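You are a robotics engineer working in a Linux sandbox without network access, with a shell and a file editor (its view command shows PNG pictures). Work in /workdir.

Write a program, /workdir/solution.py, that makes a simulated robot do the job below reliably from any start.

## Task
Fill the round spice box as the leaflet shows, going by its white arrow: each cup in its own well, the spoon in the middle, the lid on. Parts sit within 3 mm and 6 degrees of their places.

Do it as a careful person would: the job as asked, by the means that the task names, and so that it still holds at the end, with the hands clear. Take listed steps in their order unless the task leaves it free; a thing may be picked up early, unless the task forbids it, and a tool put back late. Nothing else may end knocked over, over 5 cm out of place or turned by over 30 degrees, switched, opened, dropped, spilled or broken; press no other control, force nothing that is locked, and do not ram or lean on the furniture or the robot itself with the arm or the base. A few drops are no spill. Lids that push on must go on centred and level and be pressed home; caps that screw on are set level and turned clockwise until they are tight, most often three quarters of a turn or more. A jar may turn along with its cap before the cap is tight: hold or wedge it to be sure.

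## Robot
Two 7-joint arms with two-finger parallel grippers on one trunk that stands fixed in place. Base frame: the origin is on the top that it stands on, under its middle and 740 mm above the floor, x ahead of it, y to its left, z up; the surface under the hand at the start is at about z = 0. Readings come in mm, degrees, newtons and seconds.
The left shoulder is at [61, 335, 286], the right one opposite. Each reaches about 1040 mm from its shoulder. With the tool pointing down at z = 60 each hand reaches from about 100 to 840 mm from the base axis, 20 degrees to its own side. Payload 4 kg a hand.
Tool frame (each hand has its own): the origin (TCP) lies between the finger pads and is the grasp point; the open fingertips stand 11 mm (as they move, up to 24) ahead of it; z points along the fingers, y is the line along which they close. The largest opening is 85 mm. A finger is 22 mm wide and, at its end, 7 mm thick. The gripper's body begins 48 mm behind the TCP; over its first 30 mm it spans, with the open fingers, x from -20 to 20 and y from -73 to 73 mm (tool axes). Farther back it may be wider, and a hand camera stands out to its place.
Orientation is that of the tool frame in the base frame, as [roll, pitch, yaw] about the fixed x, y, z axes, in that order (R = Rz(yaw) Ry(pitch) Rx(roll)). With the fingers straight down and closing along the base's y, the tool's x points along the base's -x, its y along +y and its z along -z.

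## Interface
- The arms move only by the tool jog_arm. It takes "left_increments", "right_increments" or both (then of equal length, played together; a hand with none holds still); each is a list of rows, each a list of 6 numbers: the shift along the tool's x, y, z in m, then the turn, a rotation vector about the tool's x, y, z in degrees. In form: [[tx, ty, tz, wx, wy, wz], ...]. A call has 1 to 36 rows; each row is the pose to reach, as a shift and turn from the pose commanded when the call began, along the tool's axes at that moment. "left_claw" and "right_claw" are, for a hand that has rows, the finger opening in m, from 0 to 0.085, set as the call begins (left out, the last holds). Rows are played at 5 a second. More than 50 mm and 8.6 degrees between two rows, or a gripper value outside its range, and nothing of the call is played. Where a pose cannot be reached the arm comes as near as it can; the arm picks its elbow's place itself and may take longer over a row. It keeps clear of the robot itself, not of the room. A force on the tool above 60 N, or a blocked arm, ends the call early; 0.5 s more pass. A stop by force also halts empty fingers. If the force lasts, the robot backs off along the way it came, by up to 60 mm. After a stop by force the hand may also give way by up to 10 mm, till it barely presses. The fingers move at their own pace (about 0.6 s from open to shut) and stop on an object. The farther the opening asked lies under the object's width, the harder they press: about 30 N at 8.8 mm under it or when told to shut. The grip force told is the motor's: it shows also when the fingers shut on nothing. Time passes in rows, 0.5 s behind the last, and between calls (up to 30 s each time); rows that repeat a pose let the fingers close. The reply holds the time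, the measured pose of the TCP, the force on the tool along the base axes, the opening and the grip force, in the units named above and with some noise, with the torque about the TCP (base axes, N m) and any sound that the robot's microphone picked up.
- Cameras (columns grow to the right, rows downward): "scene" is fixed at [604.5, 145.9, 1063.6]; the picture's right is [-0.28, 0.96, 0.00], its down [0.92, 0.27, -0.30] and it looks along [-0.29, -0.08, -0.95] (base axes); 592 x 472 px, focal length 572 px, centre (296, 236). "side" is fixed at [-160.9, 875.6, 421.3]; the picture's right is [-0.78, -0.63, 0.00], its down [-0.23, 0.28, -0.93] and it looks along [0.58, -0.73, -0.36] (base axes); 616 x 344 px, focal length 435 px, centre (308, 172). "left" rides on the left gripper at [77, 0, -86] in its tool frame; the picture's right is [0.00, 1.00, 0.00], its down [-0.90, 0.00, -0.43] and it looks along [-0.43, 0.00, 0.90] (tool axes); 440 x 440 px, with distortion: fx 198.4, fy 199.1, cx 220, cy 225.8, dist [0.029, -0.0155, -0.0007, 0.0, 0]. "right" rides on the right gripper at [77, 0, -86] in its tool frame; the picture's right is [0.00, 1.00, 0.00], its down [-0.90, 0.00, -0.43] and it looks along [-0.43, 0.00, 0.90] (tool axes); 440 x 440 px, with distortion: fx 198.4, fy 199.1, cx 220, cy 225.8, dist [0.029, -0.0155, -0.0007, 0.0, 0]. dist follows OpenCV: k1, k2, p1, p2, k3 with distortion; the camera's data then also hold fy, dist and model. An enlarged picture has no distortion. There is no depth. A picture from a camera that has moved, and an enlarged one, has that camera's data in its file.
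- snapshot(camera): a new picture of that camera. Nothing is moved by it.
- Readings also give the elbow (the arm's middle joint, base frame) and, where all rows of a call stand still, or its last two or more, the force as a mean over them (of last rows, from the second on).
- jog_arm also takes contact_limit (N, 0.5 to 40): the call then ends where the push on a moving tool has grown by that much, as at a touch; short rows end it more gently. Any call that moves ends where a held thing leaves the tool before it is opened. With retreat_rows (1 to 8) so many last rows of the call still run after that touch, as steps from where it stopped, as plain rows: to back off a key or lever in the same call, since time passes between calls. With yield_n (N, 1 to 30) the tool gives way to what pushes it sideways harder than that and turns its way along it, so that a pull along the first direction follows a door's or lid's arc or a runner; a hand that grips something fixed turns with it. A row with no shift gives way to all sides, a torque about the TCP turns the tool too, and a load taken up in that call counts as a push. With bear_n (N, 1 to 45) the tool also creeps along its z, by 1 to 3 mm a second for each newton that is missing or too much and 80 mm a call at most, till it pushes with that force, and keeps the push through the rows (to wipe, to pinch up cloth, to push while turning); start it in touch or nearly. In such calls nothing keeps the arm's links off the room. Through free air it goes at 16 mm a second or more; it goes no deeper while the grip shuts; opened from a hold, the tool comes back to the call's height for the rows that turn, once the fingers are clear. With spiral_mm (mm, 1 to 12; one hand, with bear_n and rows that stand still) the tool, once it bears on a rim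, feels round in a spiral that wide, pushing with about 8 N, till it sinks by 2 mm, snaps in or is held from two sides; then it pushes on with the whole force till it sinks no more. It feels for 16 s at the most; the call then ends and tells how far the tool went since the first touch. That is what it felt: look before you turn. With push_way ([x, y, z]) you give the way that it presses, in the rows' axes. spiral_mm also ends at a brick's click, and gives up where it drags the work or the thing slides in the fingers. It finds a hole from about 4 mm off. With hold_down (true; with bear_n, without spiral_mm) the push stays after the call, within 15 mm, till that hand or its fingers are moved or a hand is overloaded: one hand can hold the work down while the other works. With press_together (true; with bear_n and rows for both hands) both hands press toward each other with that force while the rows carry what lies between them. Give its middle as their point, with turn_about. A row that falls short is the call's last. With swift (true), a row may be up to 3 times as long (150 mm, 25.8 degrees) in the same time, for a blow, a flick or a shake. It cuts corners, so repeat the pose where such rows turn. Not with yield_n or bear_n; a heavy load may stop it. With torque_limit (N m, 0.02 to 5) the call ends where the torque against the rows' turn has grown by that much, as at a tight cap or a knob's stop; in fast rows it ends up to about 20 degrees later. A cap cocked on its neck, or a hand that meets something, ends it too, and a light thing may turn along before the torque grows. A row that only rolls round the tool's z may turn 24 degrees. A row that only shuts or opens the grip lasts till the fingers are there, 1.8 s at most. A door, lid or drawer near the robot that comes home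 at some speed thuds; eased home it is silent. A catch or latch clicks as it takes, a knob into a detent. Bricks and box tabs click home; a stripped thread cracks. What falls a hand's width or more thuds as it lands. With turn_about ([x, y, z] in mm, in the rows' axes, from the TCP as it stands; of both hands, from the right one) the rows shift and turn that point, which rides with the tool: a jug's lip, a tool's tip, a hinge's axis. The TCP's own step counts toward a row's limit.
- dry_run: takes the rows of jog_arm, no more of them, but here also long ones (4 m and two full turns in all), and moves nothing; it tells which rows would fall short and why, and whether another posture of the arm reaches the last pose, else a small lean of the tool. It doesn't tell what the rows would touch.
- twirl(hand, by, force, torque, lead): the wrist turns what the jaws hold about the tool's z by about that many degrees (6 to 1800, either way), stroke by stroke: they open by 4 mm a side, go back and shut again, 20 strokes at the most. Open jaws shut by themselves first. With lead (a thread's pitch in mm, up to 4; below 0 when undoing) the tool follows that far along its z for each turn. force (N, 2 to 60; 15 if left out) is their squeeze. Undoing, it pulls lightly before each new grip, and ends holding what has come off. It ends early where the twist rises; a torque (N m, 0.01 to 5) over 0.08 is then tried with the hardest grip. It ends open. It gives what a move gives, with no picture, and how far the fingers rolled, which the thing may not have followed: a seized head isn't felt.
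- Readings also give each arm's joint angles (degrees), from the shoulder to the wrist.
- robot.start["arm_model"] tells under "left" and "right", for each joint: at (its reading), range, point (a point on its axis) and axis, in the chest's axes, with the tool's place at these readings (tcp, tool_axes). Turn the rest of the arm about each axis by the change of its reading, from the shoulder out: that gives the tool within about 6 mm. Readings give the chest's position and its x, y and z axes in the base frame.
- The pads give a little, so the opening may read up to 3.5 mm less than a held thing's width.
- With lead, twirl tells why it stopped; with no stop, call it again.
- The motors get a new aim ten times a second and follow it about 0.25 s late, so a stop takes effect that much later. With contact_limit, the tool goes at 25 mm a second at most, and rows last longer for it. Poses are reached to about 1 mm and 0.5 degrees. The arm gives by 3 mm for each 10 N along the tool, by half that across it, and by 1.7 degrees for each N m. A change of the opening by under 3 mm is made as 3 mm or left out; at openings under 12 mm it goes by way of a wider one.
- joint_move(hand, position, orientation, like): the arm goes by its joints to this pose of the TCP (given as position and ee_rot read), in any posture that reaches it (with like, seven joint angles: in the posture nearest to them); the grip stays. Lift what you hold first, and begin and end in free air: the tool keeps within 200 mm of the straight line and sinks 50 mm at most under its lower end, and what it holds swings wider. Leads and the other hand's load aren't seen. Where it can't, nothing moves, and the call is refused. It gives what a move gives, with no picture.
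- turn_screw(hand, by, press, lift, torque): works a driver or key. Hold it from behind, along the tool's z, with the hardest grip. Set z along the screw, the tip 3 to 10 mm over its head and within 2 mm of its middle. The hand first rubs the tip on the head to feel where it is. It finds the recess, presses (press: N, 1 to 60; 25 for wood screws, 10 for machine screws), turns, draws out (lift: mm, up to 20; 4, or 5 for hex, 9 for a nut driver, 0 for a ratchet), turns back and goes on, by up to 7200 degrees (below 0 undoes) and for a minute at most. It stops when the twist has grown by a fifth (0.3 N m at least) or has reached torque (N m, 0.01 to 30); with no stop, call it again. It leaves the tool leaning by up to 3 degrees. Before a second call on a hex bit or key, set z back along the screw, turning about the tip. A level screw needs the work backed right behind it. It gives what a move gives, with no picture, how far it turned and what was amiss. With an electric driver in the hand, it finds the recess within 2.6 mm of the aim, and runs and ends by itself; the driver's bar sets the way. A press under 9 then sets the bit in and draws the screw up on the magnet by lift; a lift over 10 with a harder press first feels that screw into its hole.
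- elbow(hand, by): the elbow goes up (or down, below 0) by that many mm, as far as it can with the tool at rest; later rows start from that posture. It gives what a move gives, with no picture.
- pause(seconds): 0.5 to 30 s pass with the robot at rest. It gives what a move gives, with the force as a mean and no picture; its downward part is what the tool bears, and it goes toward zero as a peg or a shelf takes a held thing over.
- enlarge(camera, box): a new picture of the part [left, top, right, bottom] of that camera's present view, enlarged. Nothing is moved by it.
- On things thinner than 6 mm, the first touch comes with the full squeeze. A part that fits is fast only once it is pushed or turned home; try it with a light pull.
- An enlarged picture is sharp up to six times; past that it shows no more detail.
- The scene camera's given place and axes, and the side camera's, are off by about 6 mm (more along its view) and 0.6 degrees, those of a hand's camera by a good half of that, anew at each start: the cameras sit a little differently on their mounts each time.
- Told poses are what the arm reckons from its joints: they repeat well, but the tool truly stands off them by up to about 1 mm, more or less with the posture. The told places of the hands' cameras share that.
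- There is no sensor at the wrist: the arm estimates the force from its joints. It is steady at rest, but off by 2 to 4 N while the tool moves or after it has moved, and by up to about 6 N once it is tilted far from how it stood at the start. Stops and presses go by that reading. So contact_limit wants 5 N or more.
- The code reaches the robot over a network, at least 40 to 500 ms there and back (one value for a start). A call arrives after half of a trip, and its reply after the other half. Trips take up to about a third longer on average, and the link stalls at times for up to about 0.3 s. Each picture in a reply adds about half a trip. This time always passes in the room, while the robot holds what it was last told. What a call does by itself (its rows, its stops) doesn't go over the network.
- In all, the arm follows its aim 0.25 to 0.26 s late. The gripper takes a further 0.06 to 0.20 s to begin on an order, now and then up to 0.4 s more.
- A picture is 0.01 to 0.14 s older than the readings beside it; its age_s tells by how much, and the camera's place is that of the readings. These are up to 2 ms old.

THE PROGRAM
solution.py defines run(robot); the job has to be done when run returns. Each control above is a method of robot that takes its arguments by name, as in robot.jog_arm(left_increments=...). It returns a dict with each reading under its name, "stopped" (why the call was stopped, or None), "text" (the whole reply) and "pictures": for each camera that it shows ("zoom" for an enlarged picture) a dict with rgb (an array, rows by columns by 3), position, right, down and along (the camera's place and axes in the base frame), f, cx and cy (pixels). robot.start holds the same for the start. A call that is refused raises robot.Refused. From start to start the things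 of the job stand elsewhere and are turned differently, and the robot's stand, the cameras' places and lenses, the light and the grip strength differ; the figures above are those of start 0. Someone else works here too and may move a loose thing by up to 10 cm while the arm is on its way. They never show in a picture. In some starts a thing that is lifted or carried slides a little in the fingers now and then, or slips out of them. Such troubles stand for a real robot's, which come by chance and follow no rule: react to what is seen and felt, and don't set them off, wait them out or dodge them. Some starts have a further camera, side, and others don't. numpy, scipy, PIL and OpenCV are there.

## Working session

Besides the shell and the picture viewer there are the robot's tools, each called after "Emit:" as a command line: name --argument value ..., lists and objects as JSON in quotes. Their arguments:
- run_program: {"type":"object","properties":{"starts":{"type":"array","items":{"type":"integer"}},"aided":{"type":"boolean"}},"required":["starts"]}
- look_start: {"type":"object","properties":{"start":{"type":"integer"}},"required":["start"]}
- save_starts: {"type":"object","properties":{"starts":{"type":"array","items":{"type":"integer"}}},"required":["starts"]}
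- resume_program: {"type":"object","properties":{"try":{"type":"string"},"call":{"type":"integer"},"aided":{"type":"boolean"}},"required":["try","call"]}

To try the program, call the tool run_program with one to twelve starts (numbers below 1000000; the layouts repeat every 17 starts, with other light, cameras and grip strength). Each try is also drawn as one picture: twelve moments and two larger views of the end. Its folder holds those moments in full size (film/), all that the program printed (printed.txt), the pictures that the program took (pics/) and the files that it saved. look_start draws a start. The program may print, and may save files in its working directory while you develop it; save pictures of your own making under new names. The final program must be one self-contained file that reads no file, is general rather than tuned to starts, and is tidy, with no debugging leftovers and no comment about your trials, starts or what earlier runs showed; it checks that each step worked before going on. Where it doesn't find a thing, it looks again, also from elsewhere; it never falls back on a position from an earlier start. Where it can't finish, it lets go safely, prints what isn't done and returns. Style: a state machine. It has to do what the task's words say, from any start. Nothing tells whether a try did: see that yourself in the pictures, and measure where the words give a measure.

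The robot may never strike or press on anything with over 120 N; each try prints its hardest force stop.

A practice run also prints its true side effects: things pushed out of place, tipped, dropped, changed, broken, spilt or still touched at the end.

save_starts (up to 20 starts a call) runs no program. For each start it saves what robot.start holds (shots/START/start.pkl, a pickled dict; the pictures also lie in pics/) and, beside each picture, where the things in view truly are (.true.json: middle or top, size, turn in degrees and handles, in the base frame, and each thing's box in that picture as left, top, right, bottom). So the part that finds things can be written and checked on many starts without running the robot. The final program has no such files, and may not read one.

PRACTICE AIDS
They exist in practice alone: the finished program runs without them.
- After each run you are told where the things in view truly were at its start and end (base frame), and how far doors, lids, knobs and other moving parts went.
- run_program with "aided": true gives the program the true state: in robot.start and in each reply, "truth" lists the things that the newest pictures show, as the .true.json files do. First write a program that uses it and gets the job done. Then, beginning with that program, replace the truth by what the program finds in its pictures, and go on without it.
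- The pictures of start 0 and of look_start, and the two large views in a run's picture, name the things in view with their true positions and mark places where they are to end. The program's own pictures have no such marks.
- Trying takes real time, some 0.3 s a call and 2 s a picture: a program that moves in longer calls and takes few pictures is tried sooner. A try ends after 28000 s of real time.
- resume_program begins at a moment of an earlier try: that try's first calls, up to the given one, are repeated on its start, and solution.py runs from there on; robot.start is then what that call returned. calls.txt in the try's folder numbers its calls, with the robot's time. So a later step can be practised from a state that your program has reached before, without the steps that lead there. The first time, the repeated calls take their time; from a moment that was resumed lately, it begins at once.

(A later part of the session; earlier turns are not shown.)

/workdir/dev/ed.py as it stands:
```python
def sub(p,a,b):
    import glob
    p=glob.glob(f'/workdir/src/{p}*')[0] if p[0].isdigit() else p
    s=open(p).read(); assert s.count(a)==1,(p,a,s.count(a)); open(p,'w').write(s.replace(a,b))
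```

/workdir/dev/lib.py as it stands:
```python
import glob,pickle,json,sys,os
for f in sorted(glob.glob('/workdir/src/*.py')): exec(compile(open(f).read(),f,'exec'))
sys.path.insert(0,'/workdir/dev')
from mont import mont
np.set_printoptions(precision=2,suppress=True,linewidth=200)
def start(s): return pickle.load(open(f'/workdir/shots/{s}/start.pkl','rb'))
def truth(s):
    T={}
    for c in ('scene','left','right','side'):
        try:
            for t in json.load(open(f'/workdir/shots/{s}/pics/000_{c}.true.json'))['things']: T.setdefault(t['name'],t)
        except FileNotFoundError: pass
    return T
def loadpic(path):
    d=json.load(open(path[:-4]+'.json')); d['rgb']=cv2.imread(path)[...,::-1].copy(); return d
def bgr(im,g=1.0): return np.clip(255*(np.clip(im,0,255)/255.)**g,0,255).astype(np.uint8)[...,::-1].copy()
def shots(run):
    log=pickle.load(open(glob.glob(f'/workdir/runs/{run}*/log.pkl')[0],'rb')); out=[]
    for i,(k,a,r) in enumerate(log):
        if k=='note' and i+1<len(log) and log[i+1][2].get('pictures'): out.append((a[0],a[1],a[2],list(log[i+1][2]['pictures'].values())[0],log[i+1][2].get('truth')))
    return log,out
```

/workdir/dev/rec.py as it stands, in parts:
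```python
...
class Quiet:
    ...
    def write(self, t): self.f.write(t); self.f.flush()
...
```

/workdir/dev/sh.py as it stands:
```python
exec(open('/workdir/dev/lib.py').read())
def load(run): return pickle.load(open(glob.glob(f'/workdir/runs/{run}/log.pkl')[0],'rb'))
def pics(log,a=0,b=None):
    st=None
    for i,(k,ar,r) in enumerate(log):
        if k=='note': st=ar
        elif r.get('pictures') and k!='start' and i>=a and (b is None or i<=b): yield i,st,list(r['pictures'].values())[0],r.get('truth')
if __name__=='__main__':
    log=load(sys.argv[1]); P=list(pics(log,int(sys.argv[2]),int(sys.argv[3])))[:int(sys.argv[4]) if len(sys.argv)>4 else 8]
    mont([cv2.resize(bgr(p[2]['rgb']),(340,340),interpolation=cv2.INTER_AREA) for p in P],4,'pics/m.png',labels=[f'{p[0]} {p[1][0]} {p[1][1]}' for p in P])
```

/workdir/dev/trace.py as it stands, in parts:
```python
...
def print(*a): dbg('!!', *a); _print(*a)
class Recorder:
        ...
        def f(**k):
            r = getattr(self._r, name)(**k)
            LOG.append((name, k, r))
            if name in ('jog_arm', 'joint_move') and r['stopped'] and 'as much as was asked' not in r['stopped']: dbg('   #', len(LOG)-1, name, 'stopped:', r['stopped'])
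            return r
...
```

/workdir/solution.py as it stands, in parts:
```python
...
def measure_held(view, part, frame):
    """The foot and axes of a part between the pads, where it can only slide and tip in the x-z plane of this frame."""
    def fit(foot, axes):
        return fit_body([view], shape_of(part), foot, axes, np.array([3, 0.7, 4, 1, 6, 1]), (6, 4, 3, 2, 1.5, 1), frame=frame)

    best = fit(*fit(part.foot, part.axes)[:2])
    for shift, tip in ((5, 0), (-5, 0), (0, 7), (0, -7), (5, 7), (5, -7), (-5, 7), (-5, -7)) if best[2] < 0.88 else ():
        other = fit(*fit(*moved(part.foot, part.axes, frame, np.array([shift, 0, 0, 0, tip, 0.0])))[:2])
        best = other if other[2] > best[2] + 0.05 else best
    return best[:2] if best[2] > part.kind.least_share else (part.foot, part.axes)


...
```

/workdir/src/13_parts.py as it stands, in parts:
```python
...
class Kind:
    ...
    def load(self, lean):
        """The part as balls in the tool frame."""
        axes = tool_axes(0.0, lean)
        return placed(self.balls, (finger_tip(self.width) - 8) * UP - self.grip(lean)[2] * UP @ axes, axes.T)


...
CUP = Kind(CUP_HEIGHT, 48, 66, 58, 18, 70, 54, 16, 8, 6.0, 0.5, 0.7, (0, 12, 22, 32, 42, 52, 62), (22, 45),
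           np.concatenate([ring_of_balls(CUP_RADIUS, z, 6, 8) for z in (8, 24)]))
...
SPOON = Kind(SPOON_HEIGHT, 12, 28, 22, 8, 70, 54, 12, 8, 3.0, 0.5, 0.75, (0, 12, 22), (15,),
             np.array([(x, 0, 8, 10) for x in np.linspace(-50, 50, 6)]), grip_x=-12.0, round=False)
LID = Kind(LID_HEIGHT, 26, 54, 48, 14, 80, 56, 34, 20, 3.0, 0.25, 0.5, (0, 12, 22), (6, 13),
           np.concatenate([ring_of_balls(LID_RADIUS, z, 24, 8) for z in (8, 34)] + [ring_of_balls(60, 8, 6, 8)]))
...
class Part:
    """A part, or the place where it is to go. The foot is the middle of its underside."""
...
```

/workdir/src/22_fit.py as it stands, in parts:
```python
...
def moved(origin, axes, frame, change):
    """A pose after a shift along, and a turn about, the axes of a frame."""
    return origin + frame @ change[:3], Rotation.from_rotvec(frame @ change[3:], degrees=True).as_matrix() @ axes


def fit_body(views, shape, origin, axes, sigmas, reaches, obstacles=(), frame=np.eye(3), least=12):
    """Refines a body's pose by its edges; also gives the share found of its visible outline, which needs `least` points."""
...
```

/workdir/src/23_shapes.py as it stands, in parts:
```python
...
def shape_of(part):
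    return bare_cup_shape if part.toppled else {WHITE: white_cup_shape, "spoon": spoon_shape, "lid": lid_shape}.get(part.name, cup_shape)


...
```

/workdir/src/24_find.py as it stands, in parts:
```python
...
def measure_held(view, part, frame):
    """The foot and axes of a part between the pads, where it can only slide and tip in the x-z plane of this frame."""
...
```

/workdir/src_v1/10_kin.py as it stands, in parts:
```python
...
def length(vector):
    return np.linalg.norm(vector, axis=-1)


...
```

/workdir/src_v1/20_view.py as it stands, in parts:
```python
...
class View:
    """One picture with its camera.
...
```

```bash
cd /workdir; export OMP_NUM_THREADS=1; cat > dev/theld3.py <<'E'
exec(open('/workdir/dev/rp.py').read())
np.set_printoptions(precision=1,suppress=True,linewidth=200)
cases=pickle.load(open('/workdir/held_cases.pkl','rb'))
def v2(view, part, frame):
    def fit(foot, axes):
        return fit_body([view], shape_of(part), foot, axes, np.array([3, 0.7, 4, 1, 6, 1]), (6, 4, 3, 2, 1.5, 1), frame=frame)
    best = fit(*fit(part.foot, part.axes)[:2])
    for x,z,tip in ((0,-4,0),(0,-4,7),(0,-4,-7),(0,0,7),(0,0,-7),(5,0,0),(-5,0,0),(5,0,7),(5,0,-7),(-5,0,7),(-5,0,-7)):
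        if best[2] > 0.93: break
        other=fit(*fit(*moved(part.foot, part.axes, frame, np.array([x, 0, z, 0, tip, 0.0])))[:2])
        best = other if other[2] > best[2] + 0.05 else best
    return best
for run,i,name,vd,p,frame,true,tilt,lean in cases:
    view=View.__new__(View); view.__dict__.update(vd); view.image=view.image.astype(np.float32)
    part=Part(p[0],{'spoon':SPOON,'lid':LID}.get(p[0],CUP),*p[1:])
    e=lambda f:(f[0]+part.kind.height/2*f[1][:,2]-true)@frame
    tip=lambda f:round(float(np.degrees(np.arctan2(frame[:,0]@f[1][:,2],f[1][2,2]))),1)
    a=measure_held(view,part,frame); e0=e((part.foot,part.axes)); b=v2(view,part,frame)
    if length(e(a)-e(b))>0.8 or length(e(a)-e0)>2.5:
        print(run[4:],i,name,'tilt',tilt,'lean',round(lean),'prior',e0,'now',e(a),tip(a),'v2',e(b),tip(b),round(b[2],2))
E
time python dev/theld3.py | head -70
```

```text
start300 221 rock sugar tilt 0 lean 12 prior [0.1 0.7 3.5] now [-0.2  0.3 -0. ] -0.4 v2 [-0.2  0.3 -0. ] -0.4 0.91
start302 65 rose petal tilt 0 lean 12 prior [0.3 0.3 0.9] now [ 0.3 -0.2  0.2] 0.8 v2 [ 0.8 -0.2 -4.7] -3.7 0.98
start303 317 spoon tilt 1 lean 0 prior [ 1.2  0.1 -0.2] now [ 0.1  0.2 -3.2] 4.8 v2 [-0.3  0.1 -4.1] 6.0 0.91
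start304 82 rose petal tilt 0 lean 12 prior [-0.4  0.9  0.5] now [-0.1  0.2 -0.3] 0.6 v2 [ 0.5  0.2 -5.1] -4.1 0.98
start305 70 rose petal tilt 1 lean 32 prior [ 0.3 -0.9  1.9] now [-0.9 -0.8 -0.9] -2.2 v2 [-0.9 -0.8 -0.9] -2.2 0.88
start305 114 clove tilt 0 lean 0 prior [ 0.4 -1.3  3. ] now [-0.1 -0.9  0.1] 0.6 v2 [-0.1 -0.9  0.1] 0.6 1.0
start305 199 cinnamon tilt 0 lean 0 prior [0.6 1.  2.7] now [ 0.1  0.6 -0.2] -0.0 v2 [-0.2  0.6 -0.5] 0.4 0.96
start306 37 cardamom tilt 0 lean 0 prior [-0.5 -0.4 -0.3] now [ 0.7 -0.   0.5] -0.4 v2 [-1.   0.  -0.4] 2.0 0.94
start306 67 rose petal tilt 0 lean 22 prior [-0.6 -0.7  0.6] now [-3.  -0.7 -1.7] 5.4 v2 [-3.  -0.7 -1.7] 5.4 0.92
start307 36 cardamom tilt 0 lean 0 prior [-0.3  0.4  0.5] now [1.  0.9 0.8] -0.5 v2 [-0.7  0.9 -0.2] 2.2 0.94
start307 219 rock sugar tilt 0 lean 0 prior [ 3.1 -0.6  4.2] now [ 0.3  0.3 -1.1] 0.1 v2 [ 0.9  0.3 -0.5] -0.6 0.91
start307 248 rock sugar tilt 0 lean 0 prior [0.5 0.  2.1] now [ 0.   0.3 -0.5] -0.8 v2 [ 0.   0.3 -0.5] -0.8 0.86
start308 98 clove tilt 0 lean 0 prior [ 0.3 -0.2  5.4] now [ 0.7 -0.1  0.7] -0.0 v2 [ 0.7 -0.1  0.7] -0.0 1.0
start308 230 rock sugar tilt 0 lean 0 prior [ 1.2 -0.6  1.8] now [ 0.2 -0.3 -1.1] -0.8 v2 [ 0.2 -0.3 -1.1] -0.8 0.92
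start308 292 spoon tilt 2 lean 0 prior [2.9 5.2 1. ] now [ 2.6  5.4 -0.5] 2.7 v2 [ 1.8  5.3 -2.7] 5.4 0.93
start309 184 cinnamon tilt 0 lean 0 prior [0.5 0.6 4.8] now [-0.   0.2  0.8] -0.1 v2 [-0.   0.2  0.8] -0.1 1.0
start309 212 rock sugar tilt 0 lean 0 prior [ 1.  -1.5  2.7] now [ 0.3 -0.3 -0.3] -0.9 v2 [-0.4 -0.4 -0.9] -0.0 0.96
start309 221 rock sugar tilt 6 lean -2 prior [ 3.8 -0.7  1.5] now [ 0.1  0.1 -0.8] 5.3 v2 [ 0.1  0.1 -0.8] 5.3 0.9
start309 263 rock sugar tilt 0 lean 0 prior [0.5 0.4 2.3] now [ 0.1  0.5 -0.7] -0.9 v2 [ 0.1  0.5 -0.7] -0.9 0.97
start309 320 spoon tilt 1 lean 0 prior [ 0.1 -1.7 -1.3] now [ 0.1 -1.7 -1.3] 0.0 v2 [-1.  -1.6 -2.7] 1.6 0.42
start310 131 turmeric tilt 2 lean 12 prior [-0.3  0.9  2.5] now [-0.5  0.6 -0.3] -1.9 v2 [-0.5  0.6 -0.3] -1.9 1.0
start311 133 turmeric tilt 1 lean 12 prior [-0.3  0.2  5.3] now [ 0.2 -0.4 -0.1] -1.3 v2 [ 0.2 -0.4 -0.1] -1.3 1.0
start311 217 rock sugar tilt 0 lean 0 prior [1.  0.1 2.4] now [ 0.6 -0.4 -0.9] -1.1 v2 [ 0.6 -0.4 -0.9] -1.1 0.98
start312 135 clove tilt 0 lean 12 prior [0.5 2.  6.2] now [0.6 1.9 1.1] -0.3 v2 [0.6 1.9 1.1] -0.3 1.0
start312 227 cinnamon tilt 1 lean 0 prior [ 0.  -0.4  3.6] now [ 0.1 -1.   0.4] 1.5 v2 [ 0.1 -1.   0.4] 1.5 1.0
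start312 315 spoon tilt 2 lean 0 prior [-0.2 -1.3  1.2] now [-0.9 -1.6 -2. ] 3.7 v2 [-0.9 -1.7 -2.1] 3.9 0.88
start313 217 rock sugar tilt 0 lean 12 prior [0.5 0.7 2.5] now [ 0.3  0.1 -1. ] -0.8 v2 [ 0.3  0.1 -1. ] -0.8 0.9
start314 219 rock sugar tilt 0 lean 12 prior [ 0.4 -0.5  3.2] now [ 0.2 -0.3  0.1] -1.0 v2 [ 0.2 -0.3  0.1] -1.0 0.88
start315 67 rose petal tilt 0 lean 22 prior [-0.2  1.3  0.7] now [-2.   1.2 -1.7] 7.0 v2 [-2.   1.2 -1.7] 7.0 0.9
start315 230 rock sugar tilt 0 lean 0 prior [1.9 0.8 3.4] now [1.4 0.  0.2] -1.4 v2 [ 0.9 -0.1 -0.4] -0.8 0.89
start316 36 cardamom tilt 0 lean 0 prior [-0.1 -0.5 -0.2] now [ 0.9 -0.1  0.5] -0.6 v2 [-0.7 -0.  -0.6] 1.6 0.96
start309 69 rose petal tilt 4 lean 32 prior [-0.2  0.2  2.5] now [-1.3  0.  -0.3] -2.1 v2 [-1.3  0.  -0.3] -2.1 0.85
start309 160 dried peel tilt 0 lean 0 prior [ 0.7 -0.5  2.6] now [-0.1  0.1  0.1] 0.1 v2 [-0.1  0.1  0.1] 0.1 1.0
start309 276 spoon tilt 0 lean 0 prior [-0.4  1.1 -1.2] now [-0.7  0.5 -0.2] -0.1 v2 [-1.6  0.1 -5.7] -1.9 0.59
start310 323 spoon tilt 1 lean 0 prior [-0.3  0.5 -0.9] now [-1.6 -0.1 -3. ] 3.8 v2 [-1.6 -0.1 -3.3] 4.1 0.92
start318 206 cinnamon tilt 0 lean 0 prior [ 1.2 -0.7  3.6] now [ 0.7 -0.3  0.2] 0.4 v2 [ 0.7 -0.3  0.2] 0.4 1.0
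start320 39 cardamom tilt 0 lean 0 prior [-0.1 -0.6  5.8] now [ 3.5 -1.   4.6] -1.9 v2 [-0.2 -0.2  0.5] 0.1 1.0
start320 49 cardamom tilt 2 lean 0 prior [ 3.8 -1.   3.9] now [ 0.5 -0.3  0.1] 2.1 v2 [ 0.5 -0.3  0.1] 2.1 0.94
start320 86 rose petal tilt 4 lean 32 prior [-0.5  0.2  3.6] now [-0.7 -0.5 -0.1] -2.4 v2 [-0.7 -0.5 -0.1] -2.4 0.91
start320 202 dried peel tilt 2 lean 0 prior [0.8 1.4 2.9] now [ 0.9  1.1 -0.1] -1.6 v2 [ 0.9  1.1 -0.1] -1.6 1.0
start320 325 spoon tilt 0 lean 0 prior [-0.7  0.1  0.1] now [-1.7  0.5 -2.8] 3.4 v2 [-1.5  0.6 -2.3] 3.1 0.96
start321 67 rose petal tilt 0 lean 12 prior [ 0.6 -0.8  0.1] now [ 0.8 -0.5 -0.5] 0.4 v2 [ 0.8 -0.5 -6.1] -3.5 0.92
start323 288 spoon tilt 1 lean 0 prior [0.4 0.5 0. ] now [ 0.1 -0.6 -1.6] 2.4 v2 [-0.3 -0.6 -2.5] 3.3 0.97
real	2m25.032s
user	2m24.677s
sys	0m0.280s
```

```bash
cd /workdir; export OMP_NUM_THREADS=1; python - <<'E'
s=open('dev/theld3.py').read()
s=s.replace("((0,-4,0),(0,-4,7),(0,-4,-7),(0,0,7),(0,0,-7),(5,0,0),(-5,0,0),(5,0,7),(5,0,-7),(-5,0,7),(-5,0,-7))","((5,0,0),(-5,0,0),(0,0,7),(0,0,-7),(5,0,7),(5,0,-7),(-5,0,7),(-5,0,-7),(0,-4,0)) if best[2]<0.88 else ()")
s=s.replace("        if best[2] > 0.93: break\n","").replace("best[2] + 0.05","best[2] + 0.05 + 0.07*(z!=0)").replace(" or length(e(a)-e0)>2.5","")
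open('dev/theld4.py','w').write(s)
E
time python dev/theld4.py | head -70
```

```text
start320 39 cardamom tilt 0 lean 0 prior [-0.1 -0.6  5.8] now [ 3.5 -1.   4.6] -1.9 v2 [-0.5 -0.2  0.3] 0.6 0.88
real	2m26.807s
user	2m26.458s
sys	0m0.240s
```

```bash
cd /workdir; python - <<'E'
exec(open('dev/ed.py').read())
sub('24','''    for shift, tip in ((5, 0), (-5, 0), (0, 7), (0, -7), (5, 7), (5, -7), (-5, 7), (-5, -7)) if best[2] < 0.88 else ():
        other = fit(*fit(*moved(part.foot, part.axes, frame, np.array([shift, 0, 0, 0, tip, 0.0])))[:2])
        best = other if other[2] > best[2] + 0.05 else best
''','''    slides = [(shift, 0, 0, 0, tip, 0) for shift in (0, 5, -5) for tip in (0, 7, -7) if shift or tip] + [(0, 0, -4, 0, 0, 0)]
    for slide in np.array(slides, float) if best[2] < 0.88 else ():
        other = fit(*fit(*moved(part.foot, part.axes, frame, slide))[:2])
        best = other if other[2] > best[2] + (0.12 if slide[2] else 0.05) else best
''')
E
cat src/*.py dev/trace.py dev/inj_drop.py > solution.py; echo "WHICH = ['spoon', 'lid', 'rock sugar', 'chilli']" >> solution.py; python -c "import ast;ast.parse(open('solution.py').read())"
```

```text
(no output)
```

Emit:
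run_program --starts '[325,326,327,328,329,330,331,332]' --aided true

```text
start 325: the program ran to its end; ended at 647 s after 356 calls; force stops 0; side effects: none; picture: runs/025_start325/film.png
truly, at the start (base frame, mm): spice box middle [348.0, -49.0, 10.0], turned -96.0 degrees; turmeric cup middle [116.0, 227.0, 16.0], turned 167.0 degrees; clove cup middle [470.0, 304.0, 20.0], turned -90.0 degrees; rose petal cup middle [196.0, 335.0, 16.0], turned -81.0 degrees; cardamom cup middle [399.0, 319.0, 20.0], turned 128.0 degrees; chilli cup middle [470.0, 222.0, 20.0], turned -90.0 degrees; rock sugar cup middle [306.0, 222.0, 20.0], turned -90.0 degrees; cinnamon cup middle [388.0, 140.0, 20.0], turned -90.0 degrees; dried peel cup middle [459.0, 149.0, 20.0], turned 2.0 degrees; spice spoon middle [388.0, 222.0, 18.0], turned -90.0 degrees; clear lid middle [378.0, -313.0, 31.0], turned -95.0 degrees; spice box leaflet middle [625.0, -67.0, 133.0], turned -89.0 degrees; cup tray middle [388.0, 222.0, 7.0], turned -90.0 degrees; napkin middle [315.0, 443.0, 20.0], its own corners [[324.0, 457.0, 1.0], [218.0, 387.0, 3.0], [215.0, 483.0, 8.0], [319.0, 418.0, 54.0]], 19% lying open
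truly, at the end (base frame, mm): spice box middle [348.0, -49.0, 10.0], turned -96.0 degrees; turmeric cup middle [370.0, -124.0, 24.0], turned -97.0 degrees; clove cup middle [416.0, -86.0, 24.0], turned -98.0 degrees; rose petal cup middle [423.0, -27.0, 24.0], turned -99.0 degrees; cardamom cup middle [386.0, 19.0, 24.0], turned 84.0 degrees; chilli cup middle [327.0, 26.0, 24.0], turned -108.0 degrees; rock sugar cup middle [280.0, -11.0, 24.0], turned -124.0 degrees; cinnamon cup middle [273.0, -70.0, 24.0], turned -92.0 degrees; dried peel cup middle [311.0, -117.0, 24.0], turned -43.0 degrees; spice spoon middle [348.0, -49.0, 22.0], turned -96.0 degrees; clear lid middle [349.0, -49.0, 43.0], turned -47.0 degrees; napkin middle [315.0, 443.0, 20.0], its own corners [[324.0, 457.0, 1.0], [218.0, 387.0, 3.0], [215.0, 483.0, 8.0], [319.0, 418.0, 54.0]], 19% lying open; cup tray middle [388.0, 222.0, 7.0], turned -90.0 degrees
rock sugar: DROP 10/12 [283.0, 20.0, 36.0] tilt 0
chilli: it has been moved
chilli: DROP 1/12 [448.0, 145.0, 20.0] tilt 0
spoon: DROP 10/14 [339.0, 28.0, 44.0] tilt 171
spoon: the right hand has no way to grasp it
spoon: the right hand has no way to grasp it
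lid: DROP 9/14 [357.0, -144.0, 54.0] tilt 13
The box is filled and its lid is on.

start 326: the program ran to its end; ended at 759 s after 371 calls; force stops 0; side effects: none; picture: runs/025_start326/film.png
truly, at the start (base frame, mm): spice box middle [356.0, -60.0, 10.0], turned -90.0 degrees; turmeric cup middle [294.0, 140.0, 20.0], turned -113.0 degrees; clove cup middle [470.0, 304.0, 20.0], turned -90.0 degrees; rose petal cup middle [171.0, 363.0, 16.0], turned 0.0 degrees; cardamom cup middle [356.0, 310.0, 20.0], turned 162.0 degrees; chilli cup middle [442.0, 238.0, 20.0], turned 76.0 degrees; rock sugar cup middle [306.0, 222.0, 20.0], turned -90.0 degrees; cinnamon cup middle [388.0, 140.0, 20.0], turned -90.0 degrees; dried peel cup middle [470.0, 140.0, 20.0], turned -90.0 degrees; spice spoon middle [388.0, 222.0, 18.0], turned -90.0 degrees; clear lid middle [390.0, -309.0, 31.0], turned -92.0 degrees; spice box leaflet middle [634.0, -24.0, 133.0], turned -90.0 degrees; cup tray middle [388.0, 222.0, 7.0], turned -90.0 degrees; napkin middle [315.0, 443.0, 20.0], its own corners [[324.0, 457.0, 1.0], [218.0, 387.0, 3.0], [215.0, 483.0, 8.0], [319.0, 418.0, 54.0]], 19% lying open
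truly, at the end (base frame, mm): spice box middle [356.0, -60.0, 10.0], turned -90.0 degrees; turmeric cup middle [386.0, -131.0, 24.0], turned -125.0 degrees; clove cup middle [428.0, -89.0, 24.0], turned -96.0 degrees; rose petal cup middle [427.0, -30.0, 24.0], turned 1.0 degrees; cardamom cup middle [386.0, 13.0, 24.0], turned 123.0 degrees; chilli cup middle [326.0, 13.0, 24.0], turned 88.0 degrees; rock sugar cup middle [283.0, -29.0, 24.0], turned -133.0 degrees; cinnamon cup middle [285.0, -89.0, 24.0], turned -174.0 degrees; dried peel cup middle [327.0, -131.0, 24.0], turned -130.0 degrees; spice spoon middle [356.0, -60.0, 22.0], turned -90.0 degrees; clear lid middle [357.0, -59.0, 43.0], turned -41.0 degrees; napkin middle [315.0, 443.0, 20.0], its own corners [[324.0, 457.0, 1.0], [218.0, 387.0, 3.0], [215.0, 483.0, 8.0], [319.0, 418.0, 54.0]], 19% lying open; cup tray middle [388.0, 222.0, 7.0], turned -90.0 degrees
rock sugar: DROP 15/16 [283.0, -30.0, 24.0] tilt 0
rock sugar: it is not where it was seen
chilli: DROP 7/19 [448.0, 140.0, 20.0] tilt 0
spoon: DROP 3/14 [381.0, 171.0, 15.0] tilt 6
lid: DROP 11/13 [362.0, -95.0, 56.0] tilt 14
lid: it is not where it was seen
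The box is filled and its lid is on.

start 327: the program ran to its end; ended at 1439 s after 754 calls; force stops 0; side effects: none; picture: runs/025_start327/film.png
truly, at the start (base frame, mm): spice box middle [372.0, -49.0, 10.0], turned -95.0 degrees; turmeric cup middle [138.0, 134.0, 16.0], turned -60.0 degrees; clove cup middle [470.0, 304.0, 20.0], turned -90.0 degrees; rose petal cup middle [164.0, 254.0, 16.0], turned -98.0 degrees; cardamom cup middle [405.0, 304.0, 20.0], turned -94.0 degrees; chilli cup middle [470.0, 222.0, 20.0], turned -90.0 degrees; rock sugar cup middle [312.0, 195.0, 20.0], turned -103.0 degrees; cinnamon cup middle [388.0, 140.0, 20.0], turned -90.0 degrees; dried peel cup middle [470.0, 140.0, 20.0], turned -90.0 degrees; spice spoon middle [388.0, 222.0, 18.0], turned -90.0 degrees; clear lid middle [371.0, -311.0, 31.0], turned -95.0 degrees; spice box leaflet middle [620.0, -48.0, 133.0], turned -90.0 degrees; cup tray middle [388.0, 222.0, 7.0], turned -90.0 degrees; napkin middle [315.0, 443.0, 20.0], its own corners [[324.0, 457.0, 1.0], [218.0, 387.0, 3.0], [215.0, 483.0, 8.0], [319.0, 418.0, 54.0]], 19% lying open
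truly, at the end (base frame, mm): spice box middle [372.0, -49.0, 10.0], turned -95.0 degrees; turmeric cup middle [396.0, -123.0, 24.0], turned 46.0 degrees; clove cup middle [441.0, -85.0, 24.0], turned -98.0 degrees; rose petal cup middle [446.0, -26.0, 24.0], turned -87.0 degrees; cardamom cup middle [407.0, 20.0, 24.0], turned -124.0 degrees; chilli cup middle [348.0, 25.0, 24.0], turned -146.0 degrees; rock sugar cup middle [302.0, -13.0, 24.0], turned -95.0 degrees; cinnamon cup middle [298.0, -73.0, 24.0], turned -92.0 degrees; dried peel cup middle [337.0, -118.0, 24.0], turned -132.0 degrees; spice spoon middle [372.0, -48.0, 22.0], turned -95.0 degrees; clear lid middle [375.0, -110.0, 55.0], turned -60.0 degrees; napkin middle [315.0, 443.0, 20.0], its own corners [[324.0, 457.0, 1.0], [218.0, 387.0, 3.0], [215.0, 483.0, 8.0], [319.0, 418.0, 54.0]], 19% lying open; cup tray middle [388.0, 222.0, 7.0], turned -90.0 degrees
rock sugar: it is not where it was seen
rock sugar: DROP 2/14 [308.0, 225.0, 20.0] tilt 0
chilli: DROP 12/13 [349.0, 45.0, 36.0] tilt 0
spoon: DROP 3/14 [381.0, 171.0, 15.0] tilt 6
spoon: it does not sit well in its place
spoon: the right hand has no way to grasp it
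spoon: the left hand has no way to grasp it
spoon: the right hand has no way to grasp it
spoon: the left hand has no way to grasp it
spoon: it is not where it was seen
lid: DROP 10/13 [375.0, -110.0, 55.0] tilt 13
lid: it is not where it was seen
lid: joint_move was refused: it found no way there; nothing moved
lid: joint_move was refused: it found no way there; nothing moved
lid: it is not where it was seen
Not done: lid

start 328: the program ran to its end; ended at 1378 s after 665 calls; force stops 0; side effects: none; picture: runs/025_start328/film.png
truly, at the start (base frame, mm): spice box middle [377.0, -49.0, 10.0], turned -88.0 degrees; turmeric cup middle [170.0, 120.0, 16.0], turned -54.0 degrees; clove cup middle [470.0, 304.0, 20.0], turned -90.0 degrees; rose petal cup middle [177.0, 315.0, 16.0], turned 73.0 degrees; cardamom cup middle [388.0, 304.0, 20.0], turned -90.0 degrees; chilli cup middle [439.0, 230.0, 20.0], turned -90.0 degrees; rock sugar cup middle [306.0, 222.0, 20.0], turned -90.0 degrees; cinnamon cup middle [400.0, 132.0, 20.0], turned 148.0 degrees; dried peel cup middle [470.0, 140.0, 20.0], turned -90.0 degrees; spice spoon middle [388.0, 222.0, 18.0], turned -90.0 degrees; clear lid middle [359.0, -317.0, 31.0], turned -87.0 degrees; spice box leaflet middle [620.0, -48.0, 133.0], turned -90.0 degrees; cup tray middle [388.0, 222.0, 7.0], turned -90.0 degrees; napkin middle [315.0, 443.0, 20.0], its own corners [[324.0, 457.0, 1.0], [218.0, 387.0, 3.0], [215.0, 483.0, 8.0], [319.0, 418.0, 54.0]], 19% lying open
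truly, at the end (base frame, mm): spice box middle [377.0, -49.0, 10.0], turned -88.0 degrees; turmeric cup middle [410.0, -120.0, 24.0], turned 42.0 degrees; clove cup middle [450.0, -76.0, 24.0], turned -106.0 degrees; rose petal cup middle [448.0, -16.0, 24.0], turned -157.0 degrees; cardamom cup middle [404.0, 25.0, 24.0], turned -126.0 degrees; chilli cup middle [344.0, 21.0, 24.0], turned -60.0 degrees; rock sugar cup middle [303.0, -21.0, 24.0], turned -135.0 degrees; cinnamon cup middle [306.0, -81.0, 24.0], turned 138.0 degrees; dried peel cup middle [350.0, -122.0, 24.0], turned -110.0 degrees; spice spoon middle [373.0, 10.0, 39.0], turned -94.0 degrees; clear lid middle [359.0, -317.0, 31.0], turned -87.0 degrees; napkin middle [315.0, 443.0, 20.0], its own corners [[324.0, 457.0, 1.0], [218.0, 387.0, 3.0], [215.0, 483.0, 8.0], [319.0, 418.0, 54.0]], 19% lying open; cup tray middle [388.0, 222.0, 7.0], turned -90.0 degrees
rock sugar: DROP 3/13 [306.0, 172.0, 20.0] tilt 0
chilli: DROP 4/17 [431.0, 154.0, 20.0] tilt 0
spoon: DROP 10/14 [373.0, 10.0, 39.0] tilt 42
spoon: the right hand has no way to grasp it
spoon: the left hand has no way to grasp it
spoon: the right hand has no way to grasp it
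spoon: the left hand has no way to grasp it
spoon: the left hand has no way to grasp it
spoon: the right hand has no way to grasp it
spoon: it is not where it was seen
spoon: the left hand has no way to grasp it
spoon: the right hand has no way to grasp it
spoon: the right hand has no way to grasp it
spoon: the left hand has no way to grasp it
Not done: spoon, lid

start 329: the program ran to its end; ended at 940 s after 430 calls; force stops 0; side effects: none; picture: runs/025_start329/film.png
truly, at the start (base frame, mm): spice box middle [374.0, -144.0, 10.0], turned -49.0 degrees; turmeric cup middle [-16.0, -101.0, 16.0], turned 115.0 degrees; clove cup middle [188.0, 194.0, 20.0], turned -45.0 degrees; rose petal cup middle [-106.0, 14.0, 16.0], turned -35.0 degrees; cardamom cup middle [130.0, 136.0, 20.0], turned -45.0 degrees; chilli cup middle [247.0, 148.0, 20.0], turned -28.0 degrees; rock sugar cup middle [130.0, 20.0, 20.0], turned -45.0 degrees; cinnamon cup middle [246.0, 20.0, 20.0], turned -45.0 degrees; dried peel cup middle [304.0, 78.0, 20.0], turned -45.0 degrees; spice spoon middle [188.0, 78.0, 18.0], turned -45.0 degrees; clear lid middle [570.0, -304.0, 31.0], turned -45.0 degrees; spice box leaflet middle [543.0, 51.0, 133.0], turned -45.0 degrees; cup tray middle [188.0, 78.0, 7.0], turned -45.0 degrees
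truly, at the end (base frame, mm): spice box middle [374.0, -145.0, 10.0], turned -49.0 degrees; turmeric cup middle [444.0, -179.0, 24.0], turned 12.0 degrees; clove cup middle [448.0, -120.0, 24.0], turned -31.0 degrees; rose petal cup middle [408.0, -75.0, 24.0], turned -50.0 degrees; cardamom cup middle [349.0, -70.0, 24.0], turned -6.0 degrees; chilli cup middle [304.0, -110.0, 24.0], turned -94.0 degrees; rock sugar cup middle [299.0, -170.0, 24.0], turned -121.0 degrees; cinnamon cup middle [338.0, -214.0, 24.0], turned -49.0 degrees; dried peel cup middle [398.0, -219.0, 24.0], turned -87.0 degrees; spice spoon middle [374.0, -146.0, 22.0], turned -49.0 degrees; clear lid middle [373.0, -144.0, 43.0], turned -18.0 degrees
rock sugar: DROP 10/14 [253.0, -115.0, 27.0] tilt 43
chilli: DROP 5/15 [257.0, 54.0, 20.0] tilt 0
spoon: DROP 5/15 [244.0, 5.0, 16.0] tilt 9
lid: DROP 9/13 [435.0, -195.0, 56.0] tilt 13
lid: it is not where it was seen
The box is filled and its lid is on.

start 330: the program ran to its end; ended at 1356 s after 652 calls; force stops 0; side effects: none; picture: runs/025_start330/film.png
truly, at the start (base frame, mm): spice box middle [374.0, -53.0, 10.0], turned -97.0 degrees; turmeric cup middle [306.0, 140.0, 20.0], turned -90.0 degrees; clove cup middle [470.0, 304.0, 20.0], turned -90.0 degrees; rose petal cup middle [177.0, 357.0, 16.0], turned -173.0 degrees; cardamom cup middle [388.0, 304.0, 20.0], turned -90.0 degrees; chilli cup middle [470.0, 222.0, 20.0], turned -90.0 degrees; rock sugar cup middle [298.0, 270.0, 20.0], turned -150.0 degrees; cinnamon cup middle [404.0, 125.0, 20.0], turned -11.0 degrees; dried peel cup middle [470.0, 140.0, 20.0], turned -90.0 degrees; spice spoon middle [388.0, 222.0, 18.0], turned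 -90.0 degrees; clear lid middle [386.0, -316.0, 31.0], turned -88.0 degrees; spice box leaflet middle [632.0, -29.0, 133.0], turned -90.0 degrees; cup tray middle [388.0, 222.0, 7.0], turned -90.0 degrees; napkin middle [315.0, 443.0, 20.0], its own corners [[324.0, 457.0, 1.0], [218.0, 387.0, 3.0], [215.0, 483.0, 8.0], [319.0, 418.0, 54.0]], 19% lying open
truly, at the end (base frame, mm): spice box middle [374.0, -53.0, 10.0], turned -97.0 degrees; turmeric cup middle [395.0, -128.0, 24.0], turned -112.0 degrees; clove cup middle [443.0, -92.0, 24.0], turned -118.0 degrees; rose petal cup middle [450.0, -32.0, 24.0], turned -57.0 degrees; cardamom cup middle [413.0, 15.0, 24.0], turned -126.0 degrees; chilli cup middle [353.0, 21.0, 24.0], turned -161.0 degrees; rock sugar cup middle [306.0, -15.0, 24.0], turned 114.0 degrees; cinnamon cup middle [299.0, -74.0, 24.0], turned -11.0 degrees; dried peel cup middle [336.0, -121.0, 24.0], turned -130.0 degrees; spice spoon middle [381.0, 52.0, 28.0], turned -86.0 degrees; clear lid middle [386.0, -316.0, 31.0], turned -88.0 degrees; napkin middle [315.0, 443.0, 20.0], its own corners [[324.0, 457.0, 1.0], [218.0, 387.0, 3.0], [215.0, 483.0, 8.0], [319.0, 418.0, 54.0]], 19% lying open; cup tray middle [388.0, 222.0, 7.0], turned -90.0 degrees
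rock sugar: DROP 4/15 [334.0, 222.0, 20.0] tilt 0
chilli: DROP 11/14 [355.0, 70.0, 26.0] tilt 39
spoon: DROP 8/14 [381.0, 52.0, 28.0] tilt 21
spoon: the right hand has no way to grasp it
spoon: the left hand has no way to grasp it
spoon: the left hand has no way to grasp it
spoon: the left hand has no way to grasp it
spoon: the left hand has no way to grasp it
spoon: the left hand has no way to grasp it
spoon: it is not where it was seen
spoon: the left hand has no way to grasp it
spoon: the right hand has no way to grasp it
spoon: the left hand has no way to grasp it
spoon: it is not where it was seen
spoon: it is not where it was seen
Not done: spoon, lid

start 331: the program ran to its end; ended at 1307 s after 686 calls; force stops 0; side effects: none; picture: runs/025_start331/film.png
truly, at the start (base frame, mm): spice box middle [356.0, -75.0, 10.0], turned -90.0 degrees; turmeric cup middle [153.0, 259.0, 16.0], turned -34.0 degrees; clove cup middle [465.0, 316.0, 20.0], turned -91.0 degrees; rose petal cup middle [301.0, 318.0, 20.0], turned -91.0 degrees; cardamom cup middle [383.0, 317.0, 20.0], turned -91.0 degrees; chilli cup middle [464.0, 234.0, 20.0], turned -91.0 degrees; rock sugar cup middle [300.0, 236.0, 20.0], turned -91.0 degrees; cinnamon cup middle [382.0, 139.0, 20.0], turned -144.0 degrees; dried peel cup middle [463.0, 152.0, 20.0], turned -91.0 degrees; spice spoon middle [382.0, 235.0, 18.0], turned -91.0 degrees; clear lid middle [388.0, -318.0, 31.0], turned -90.0 degrees; cup tray middle [382.0, 235.0, 7.0], turned -91.0 degrees; napkin middle [315.0, 443.0, 20.0], its own corners [[324.0, 457.0, 1.0], [218.0, 387.0, 3.0], [215.0, 483.0, 8.0], [319.0, 418.0, 54.0]], 19% lying open; spice box leaflet middle [631.0, -33.0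, 133.0], turned -91.0 degrees; letter i tile middle [536.0, 417.0, -159.0], turned -90.0 degrees
truly, at the end (base frame, mm): spice box middle [357.0, -75.0, 10.0], turned -90.0 degrees; turmeric cup middle [386.0, -148.0, 24.0], turned 55.0 degrees; clove cup middle [429.0, -106.0, 24.0], turned -98.0 degrees; rose petal cup middle [429.0, -45.0, 24.0], turned 103.0 degrees; cardamom cup middle [387.0, -3.0, 24.0], turned -127.0 degrees; chilli cup middle [327.0, -3.0, 24.0], turned -48.0 degrees; rock sugar cup middle [285.0, -45.0, 24.0], turned -60.0 degrees; cinnamon cup middle [284.0, -104.0, 24.0], turned 142.0 degrees; dried peel cup middle [326.0, -148.0, 24.0], turned -143.0 degrees; spice spoon middle [357.0, -75.0, 22.0], turned -90.0 degrees; clear lid middle [363.0, -132.0, 55.0], turned -56.0 degrees; napkin middle [315.0, 443.0, 20.0], its own corners [[324.0, 457.0, 1.0], [218.0, 387.0, 3.0], [215.0, 483.0, 8.0], [319.0, 418.0, 54.0]], 19% lying open; cup tray middle [382.0, 235.0, 7.0], turned -91.0 degrees
rock sugar: DROP 14/19 [221.0, -13.0, 16.0] tilt 0
chilli: it has been moved
chilli: DROP 8/13 [354.0, 63.0, 16.0] tilt 0
spoon: DROP 3/16 [377.0, 183.0, 15.0] tilt 6
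lid: DROP 10/13 [363.0, -132.0, 55.0] tilt 13
lid: it is not where it was seen
lid: the right hand has no way to grasp it
lid: the left hand has no way to grasp it
lid: it is not where it was seen
Not done: lid

start 332: the program ran to its end; ended at 714 s after 378 calls; force stops 0; side effects: none; picture: runs/025_start332/film.png
truly, at the start (base frame, mm): spice box middle [303.0, -108.0, 10.0], turned -86.0 degrees; turmeric cup middle [36.0, 199.0, 16.0], turned 86.0 degrees; clove cup middle [416.0, 247.0, 20.0], turned -91.0 degrees; rose petal cup middle [175.0, 254.0, 16.0], turned -133.0 degrees; cardamom cup middle [352.0, 246.0, 20.0], turned 3.0 degrees; chilli cup middle [414.0, 165.0, 20.0], turned -91.0 degrees; rock sugar cup middle [274.0, 160.0, 20.0], turned 146.0 degrees; cinnamon cup middle [331.0, 85.0, 20.0], turned -91.0 degrees; dried peel cup middle [421.0, 67.0, 20.0], turned -162.0 degrees; spice spoon middle [332.0, 167.0, 18.0], turned -91.0 degrees; clear lid middle [338.0, -368.0, 31.0], turned -90.0 degrees; spice box leaflet middle [575.0, -84.0, 133.0], turned -90.0 degrees; cup tray middle [333.0, 167.0, 7.0], turned -91.0 degrees; napkin middle [265.0, 393.0, 20.0], its own corners [[274.0, 407.0, 1.0], [168.0, 337.0, 3.0], [165.0, 433.0, 8.0], [269.0, 368.0, 54.0]], 19% lying open
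truly, at the end (base frame, mm): spice box middle [303.0, -108.0, 10.0], turned -86.0 degrees; turmeric cup middle [338.0, -178.0, 24.0], turned -149.0 degrees; clove cup middle [377.0, -133.0, 24.0], turned -87.0 degrees; rose petal cup middle [372.0, -73.0, 24.0], turned -117.0 degrees; cardamom cup middle [328.0, -34.0, 24.0], turned -27.0 degrees; chilli cup middle [268.0, -38.0, 24.0], turned 35.0 degrees; rock sugar cup middle [229.0, -83.0, 24.0], turned -176.0 degrees; cinnamon cup middle [233.0, -143.0, 24.0], turned 123.0 degrees; dried peel cup middle [278.0, -181.0, 24.0], turned -133.0 degrees; spice spoon middle [303.0, -108.0, 22.0], turned -86.0 degrees; clear lid middle [304.0, -108.0, 43.0], turned -23.0 degrees; napkin middle [265.0, 393.0, 20.0], its own corners [[274.0, 407.0, 1.0], [168.0, 337.0, 3.0], [165.0, 433.0, 8.0], [269.0, 368.0, 54.0]], 19% lying open; cup tray middle [333.0, 166.0, 7.0], turned -91.0 degrees
rock sugar: DROP 13/15 [217.0, -54.0, 36.0] tilt 0
rock sugar: it is not where it was seen
chilli: it has been moved
chilli: DROP 17/22 [271.0, 113.0, 28.0] tilt 90
spoon: DROP 1/14 [331.0, 156.0, 18.0] tilt 0
lid: DROP 4/13 [323.0, -290.0, 51.0] tilt 11
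The box is filled and its lid is on.
```

```bash
cd /workdir; grep -h "no longer in the fingers\|slip\|left the tool\|leaves" runs/0{11,12,13,14,15,22,23,24}*/out.txt | grep '^!!' | cut -c1-60 | sed 's/row [0-9]*//' | sort | uniq -c | sort -rn | head -30; for s in 327 331; do echo == $s; grep -n -A60 "lid: DROP" runs/025_start$s/out.txt | cut -c1-150 | head -50; done
```

```text
      4 !! rock sugar: stopped in  (left hand): the held thing 
      4 !! clove: stopped in  (left hand): the held thing left 
      2 !! rose petal: stopped in  (left hand): the held thing 
      2 !! chilli: stopped in  (left hand): the held thing left
      1 !! turmeric: stopped in  (left hand): the held thing le
      1 !! lid: stopped in  (right hand): the held thing left t
      1 !! clove: stopped in  (left hand): the held thing left
      1 !! chilli: stopped in  (right hand): the held thing le
      1 !! cardamom: stopped in  (left hand): the held thing le
      1 !! cardamom: stopped in  (left hand): the held thing l
== 327
212:!! lid: DROP 10/13 [375.0, -110.0, 55.0] tilt 13
213-482 t=616 cpu=0.8 lid recover 
214-486 t=648 cpu=3.6 lid scan 
215-503 t=655 cpu=2.0 lid search 
216-508 t=667 cpu=0.8 lid scan middle [ 364.7 -168.9   30.2] yaw 0 pitch 0
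217-516 t=678 cpu=1.3 lid approach [ 364.7 -168.9   70.7  270.     0. ] lean 0 LID crowd 7 cost 41
218-      measure at [ 365.9 -168.5    1.4] d=[0.2 0.  0.5] rot=[ 0.1 -0.   0. ] share=0.06
219-      measure at [ 376.1 -182.7   21.3] d=[-0.4 -0.5  1.4] rot=[-0.1  0.1  0.1] share=0.10
220-519 t=682 cpu=6.3 lid inspect 
221-!! lid: it is not where it was seen
222-525 t=690 cpu=0.6 lid recover 
223-529 t=719 cpu=3.0 lid scan 
224-546 t=723 cpu=1.2 lid search 
225-550 t=752 cpu=1.5 lid scan 
226-567 t=757 cpu=0.7 lid search 
227-572 t=786 cpu=3.0 lid scan 
228-590 t=792 cpu=0.4 lid search 
229-!! lid: joint_move was refused: it found no way there; nothing moved
230-593 t=794 cpu=0.4 lid recover 
231-597 t=823 cpu=3.5 lid scan 
232-616 t=839 cpu=0.7 lid search 
233-623 t=875 cpu=2.4 lid scan 
234-641 t=880 cpu=1.5 lid search 
235-645 t=913 cpu=3.6 lid scan 
236-663 t=921 cpu=0.8 lid search 
237-!! lid: joint_move was refused: it found no way there; nothing moved
238-667 t=921 cpu=0.5 lid recover 
239-670 t=953 cpu=3.0 lid scan 
240-688 t=963 cpu=1.0 lid search 
241-694 t=1008 cpu=2.5 lid scan 
242-716 t=1028 cpu=1.0 lid search 
243-725 t=1059 cpu=1.9 lid scan middle [195.9 -11.2  32.5] yaw -0 pitch 0
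244-745 t=1080 cpu=1.2 lid approach [195.9 -11.2  73.  339.9   0. ] lean 0 LID crowd 3 cost 45
245-      measure at [193.1  -9.3   1.2] d=[-1.1  0.5 -0.6] rot=[0.1 0.  0. ] share=0.04
246-      measure at [178.9 -10.5   3.4] d=[-1.2 -0.1  0.7] rot=[-0.4 -1.7  0.1] share=0.05
247-749 t=1085 cpu=9.2 lid inspect 
248-!! lid: it is not where it was seen
249-755 t=1095 cpu=1.7 lid recover 
250-759 t=1114 cpu=3.7 lid scan 
251-774 t=1119 cpu=2.0 lid search 
252-778 t=1155 cpu=2.8 lid scan 
253-799 t=1166 cpu=1.5 lid search 
254-807 t=1206 cpu=5.0 lid scan 
255-825 t=1216 cpu=1.3 lid search 
256-831 t=1254 cpu=3.6 lid scan 
257-849 t=1260 cpu=2.9 lid search 
258-854 t=1291 cpu=1.7 lid scan 
259-871 t=1294 cpu=1.3 lid search 
260-875 t=1314 cpu=2.7 lid scan 
261-892 t=1330 cpu=3.0 lid search 
== 331
167:!! lid: DROP 10/13 [363.0, -132.0, 55.0] tilt 13
168-408 t=542 cpu=1.6 lid recover 
169-412 t=574 cpu=4.9 lid scan 
170-429 t=582 cpu=1.7 lid search 
171-434 t=590 cpu=1.1 lid scan middle [ 391.5 -173.3   32.7] yaw 0 pitch 0
172-439 t=597 cpu=1.8 lid approach [ 391.5 -173.3   73.2  100.     0. ] lean 0 LID crowd 7 cost 49
173-      measure at [ 390.7 -173.9    2.1] d=[ 0.3 -0.1 -0.3] rot=[-0.   0.2 -0. ] share=0.10
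174-      measure at [ 404.6 -171.3   21.3] d=[-0.2 -0.2  0.4] rot=[ 0.3 -0.2 -0. ] share=0.11
175-442 t=603 cpu=8.0 lid inspect 
176-!! lid: it is not where it was seen
177-448 t=611 cpu=1.3 lid recover 
178-452 t=633 cpu=3.6 lid scan 
179-469 t=638 cpu=2.0 lid search 
180-473 t=669 cpu=2.1 lid scan 
181-491 t=682 cpu=0.7 lid search 
182-498 t=719 cpu=3.0 lid scan 
183-518 t=728 cpu=1.2 lid search 
184-524 t=758 cpu=5.3 lid scan middle [-51.5 -31.7  50.7] yaw -0 pitch 0
185-542 t=758 cpu=0.3 lid approach 
186-!! lid: the right hand has no way to grasp it
187-543 t=762 cpu=1.0 lid recover 
188-549 t=769 cpu=0.3 lid approach 
189-!! lid: the left hand has no way to grasp it
190-550 t=769 cpu=0.4 lid recover 
191-553 t=798 cpu=1.6 lid scan 
192-571 t=811 cpu=0.7 lid search 
193-578 t=848 cpu=2.5 lid scan 
194-597 t=851 cpu=1.6 lid search 
195-601 t=875 cpu=1.5 lid scan middle [131.4 -33.9  68.5] yaw -0 pitch 0
196-611 t=886 cpu=3.2 lid approach [131.4 -33.9 109.  130.    0. ] lean 0 LID crowd 4 cost 104
197-      measure at [130.4 -34.   37.8] d=[-0.4 -0.   0.2] rot=[ 0.  -0.1 -0. ] share=0.03
198-      measure at [129.6 -33.7  37. ] d=[ 0.2  0.1 -0.8] rot=[-0.4 -0.  -0. ] share=0.04
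199-616 t=891 cpu=6.2 lid inspect 
200-!! lid: it is not where it was seen
201-622 t=891 cpu=1.0 lid recover 
202-625 t=918 cpu=1.3 lid scan 
203-642 t=924 cpu=0.8 lid search 
204-647 t=955 cpu=2.7 lid scan 
205-665 t=960 cpu=1.5 lid search 
206-670 t=995 cpu=2.7 lid scan 
207-687 t=1002 cpu=1.6 lid search 
208-693 t=1035 cpu=2.8 lid scan 
209-714 t=1044 cpu=2.0 lid search 
210-719 t=1056 cpu=4.6 lid scan 
211-732 t=1065 cpu=2.8 lid search 
212-737 t=1103 cpu=2.4 lid scan 
213-755 t=1115 cpu=1.9 lid search 
214-762 t=1157 cpu=2.1 lid scan 
215-781 t=1172 cpu=3.4 lid search 
216-788 t=1188 cpu=3.2 lid scan grep: runs/015*/out.txt: No such file or directory
```

```bash
cd /workdir; export OMP_NUM_THREADS=1; cat dev/sh.py; python dev/sh.py 025_start327 478 504 12
```

```text
exec(open('/workdir/dev/lib.py').read())
def load(run): return pickle.load(open(glob.glob(f'/workdir/runs/{run}/log.pkl')[0],'rb'))
def pics(log,a=0,b=None):
    st=None
    for i,(k,ar,r) in enumerate(log):
        if k=='note': st=ar
        elif r.get('pictures') and k!='start' and i>=a and (b is None or i<=b): yield i,st,list(r['pictures'].values())[0],r.get('truth')
if __name__=='__main__':
    log=load(sys.argv[1]); P=list(pics(log,int(sys.argv[2]),int(sys.argv[3])))[:int(sys.argv[4]) if len(sys.argv)>4 else 8]
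    mont([cv2.resize(bgr(p[2]['rgb']),(340,340),interpolation=cv2.INTER_AREA) for p in P],4,'pics/m.png',labels=[f'{p[0]} {p[1][0]} {p[1][1]}' for p in P])
```

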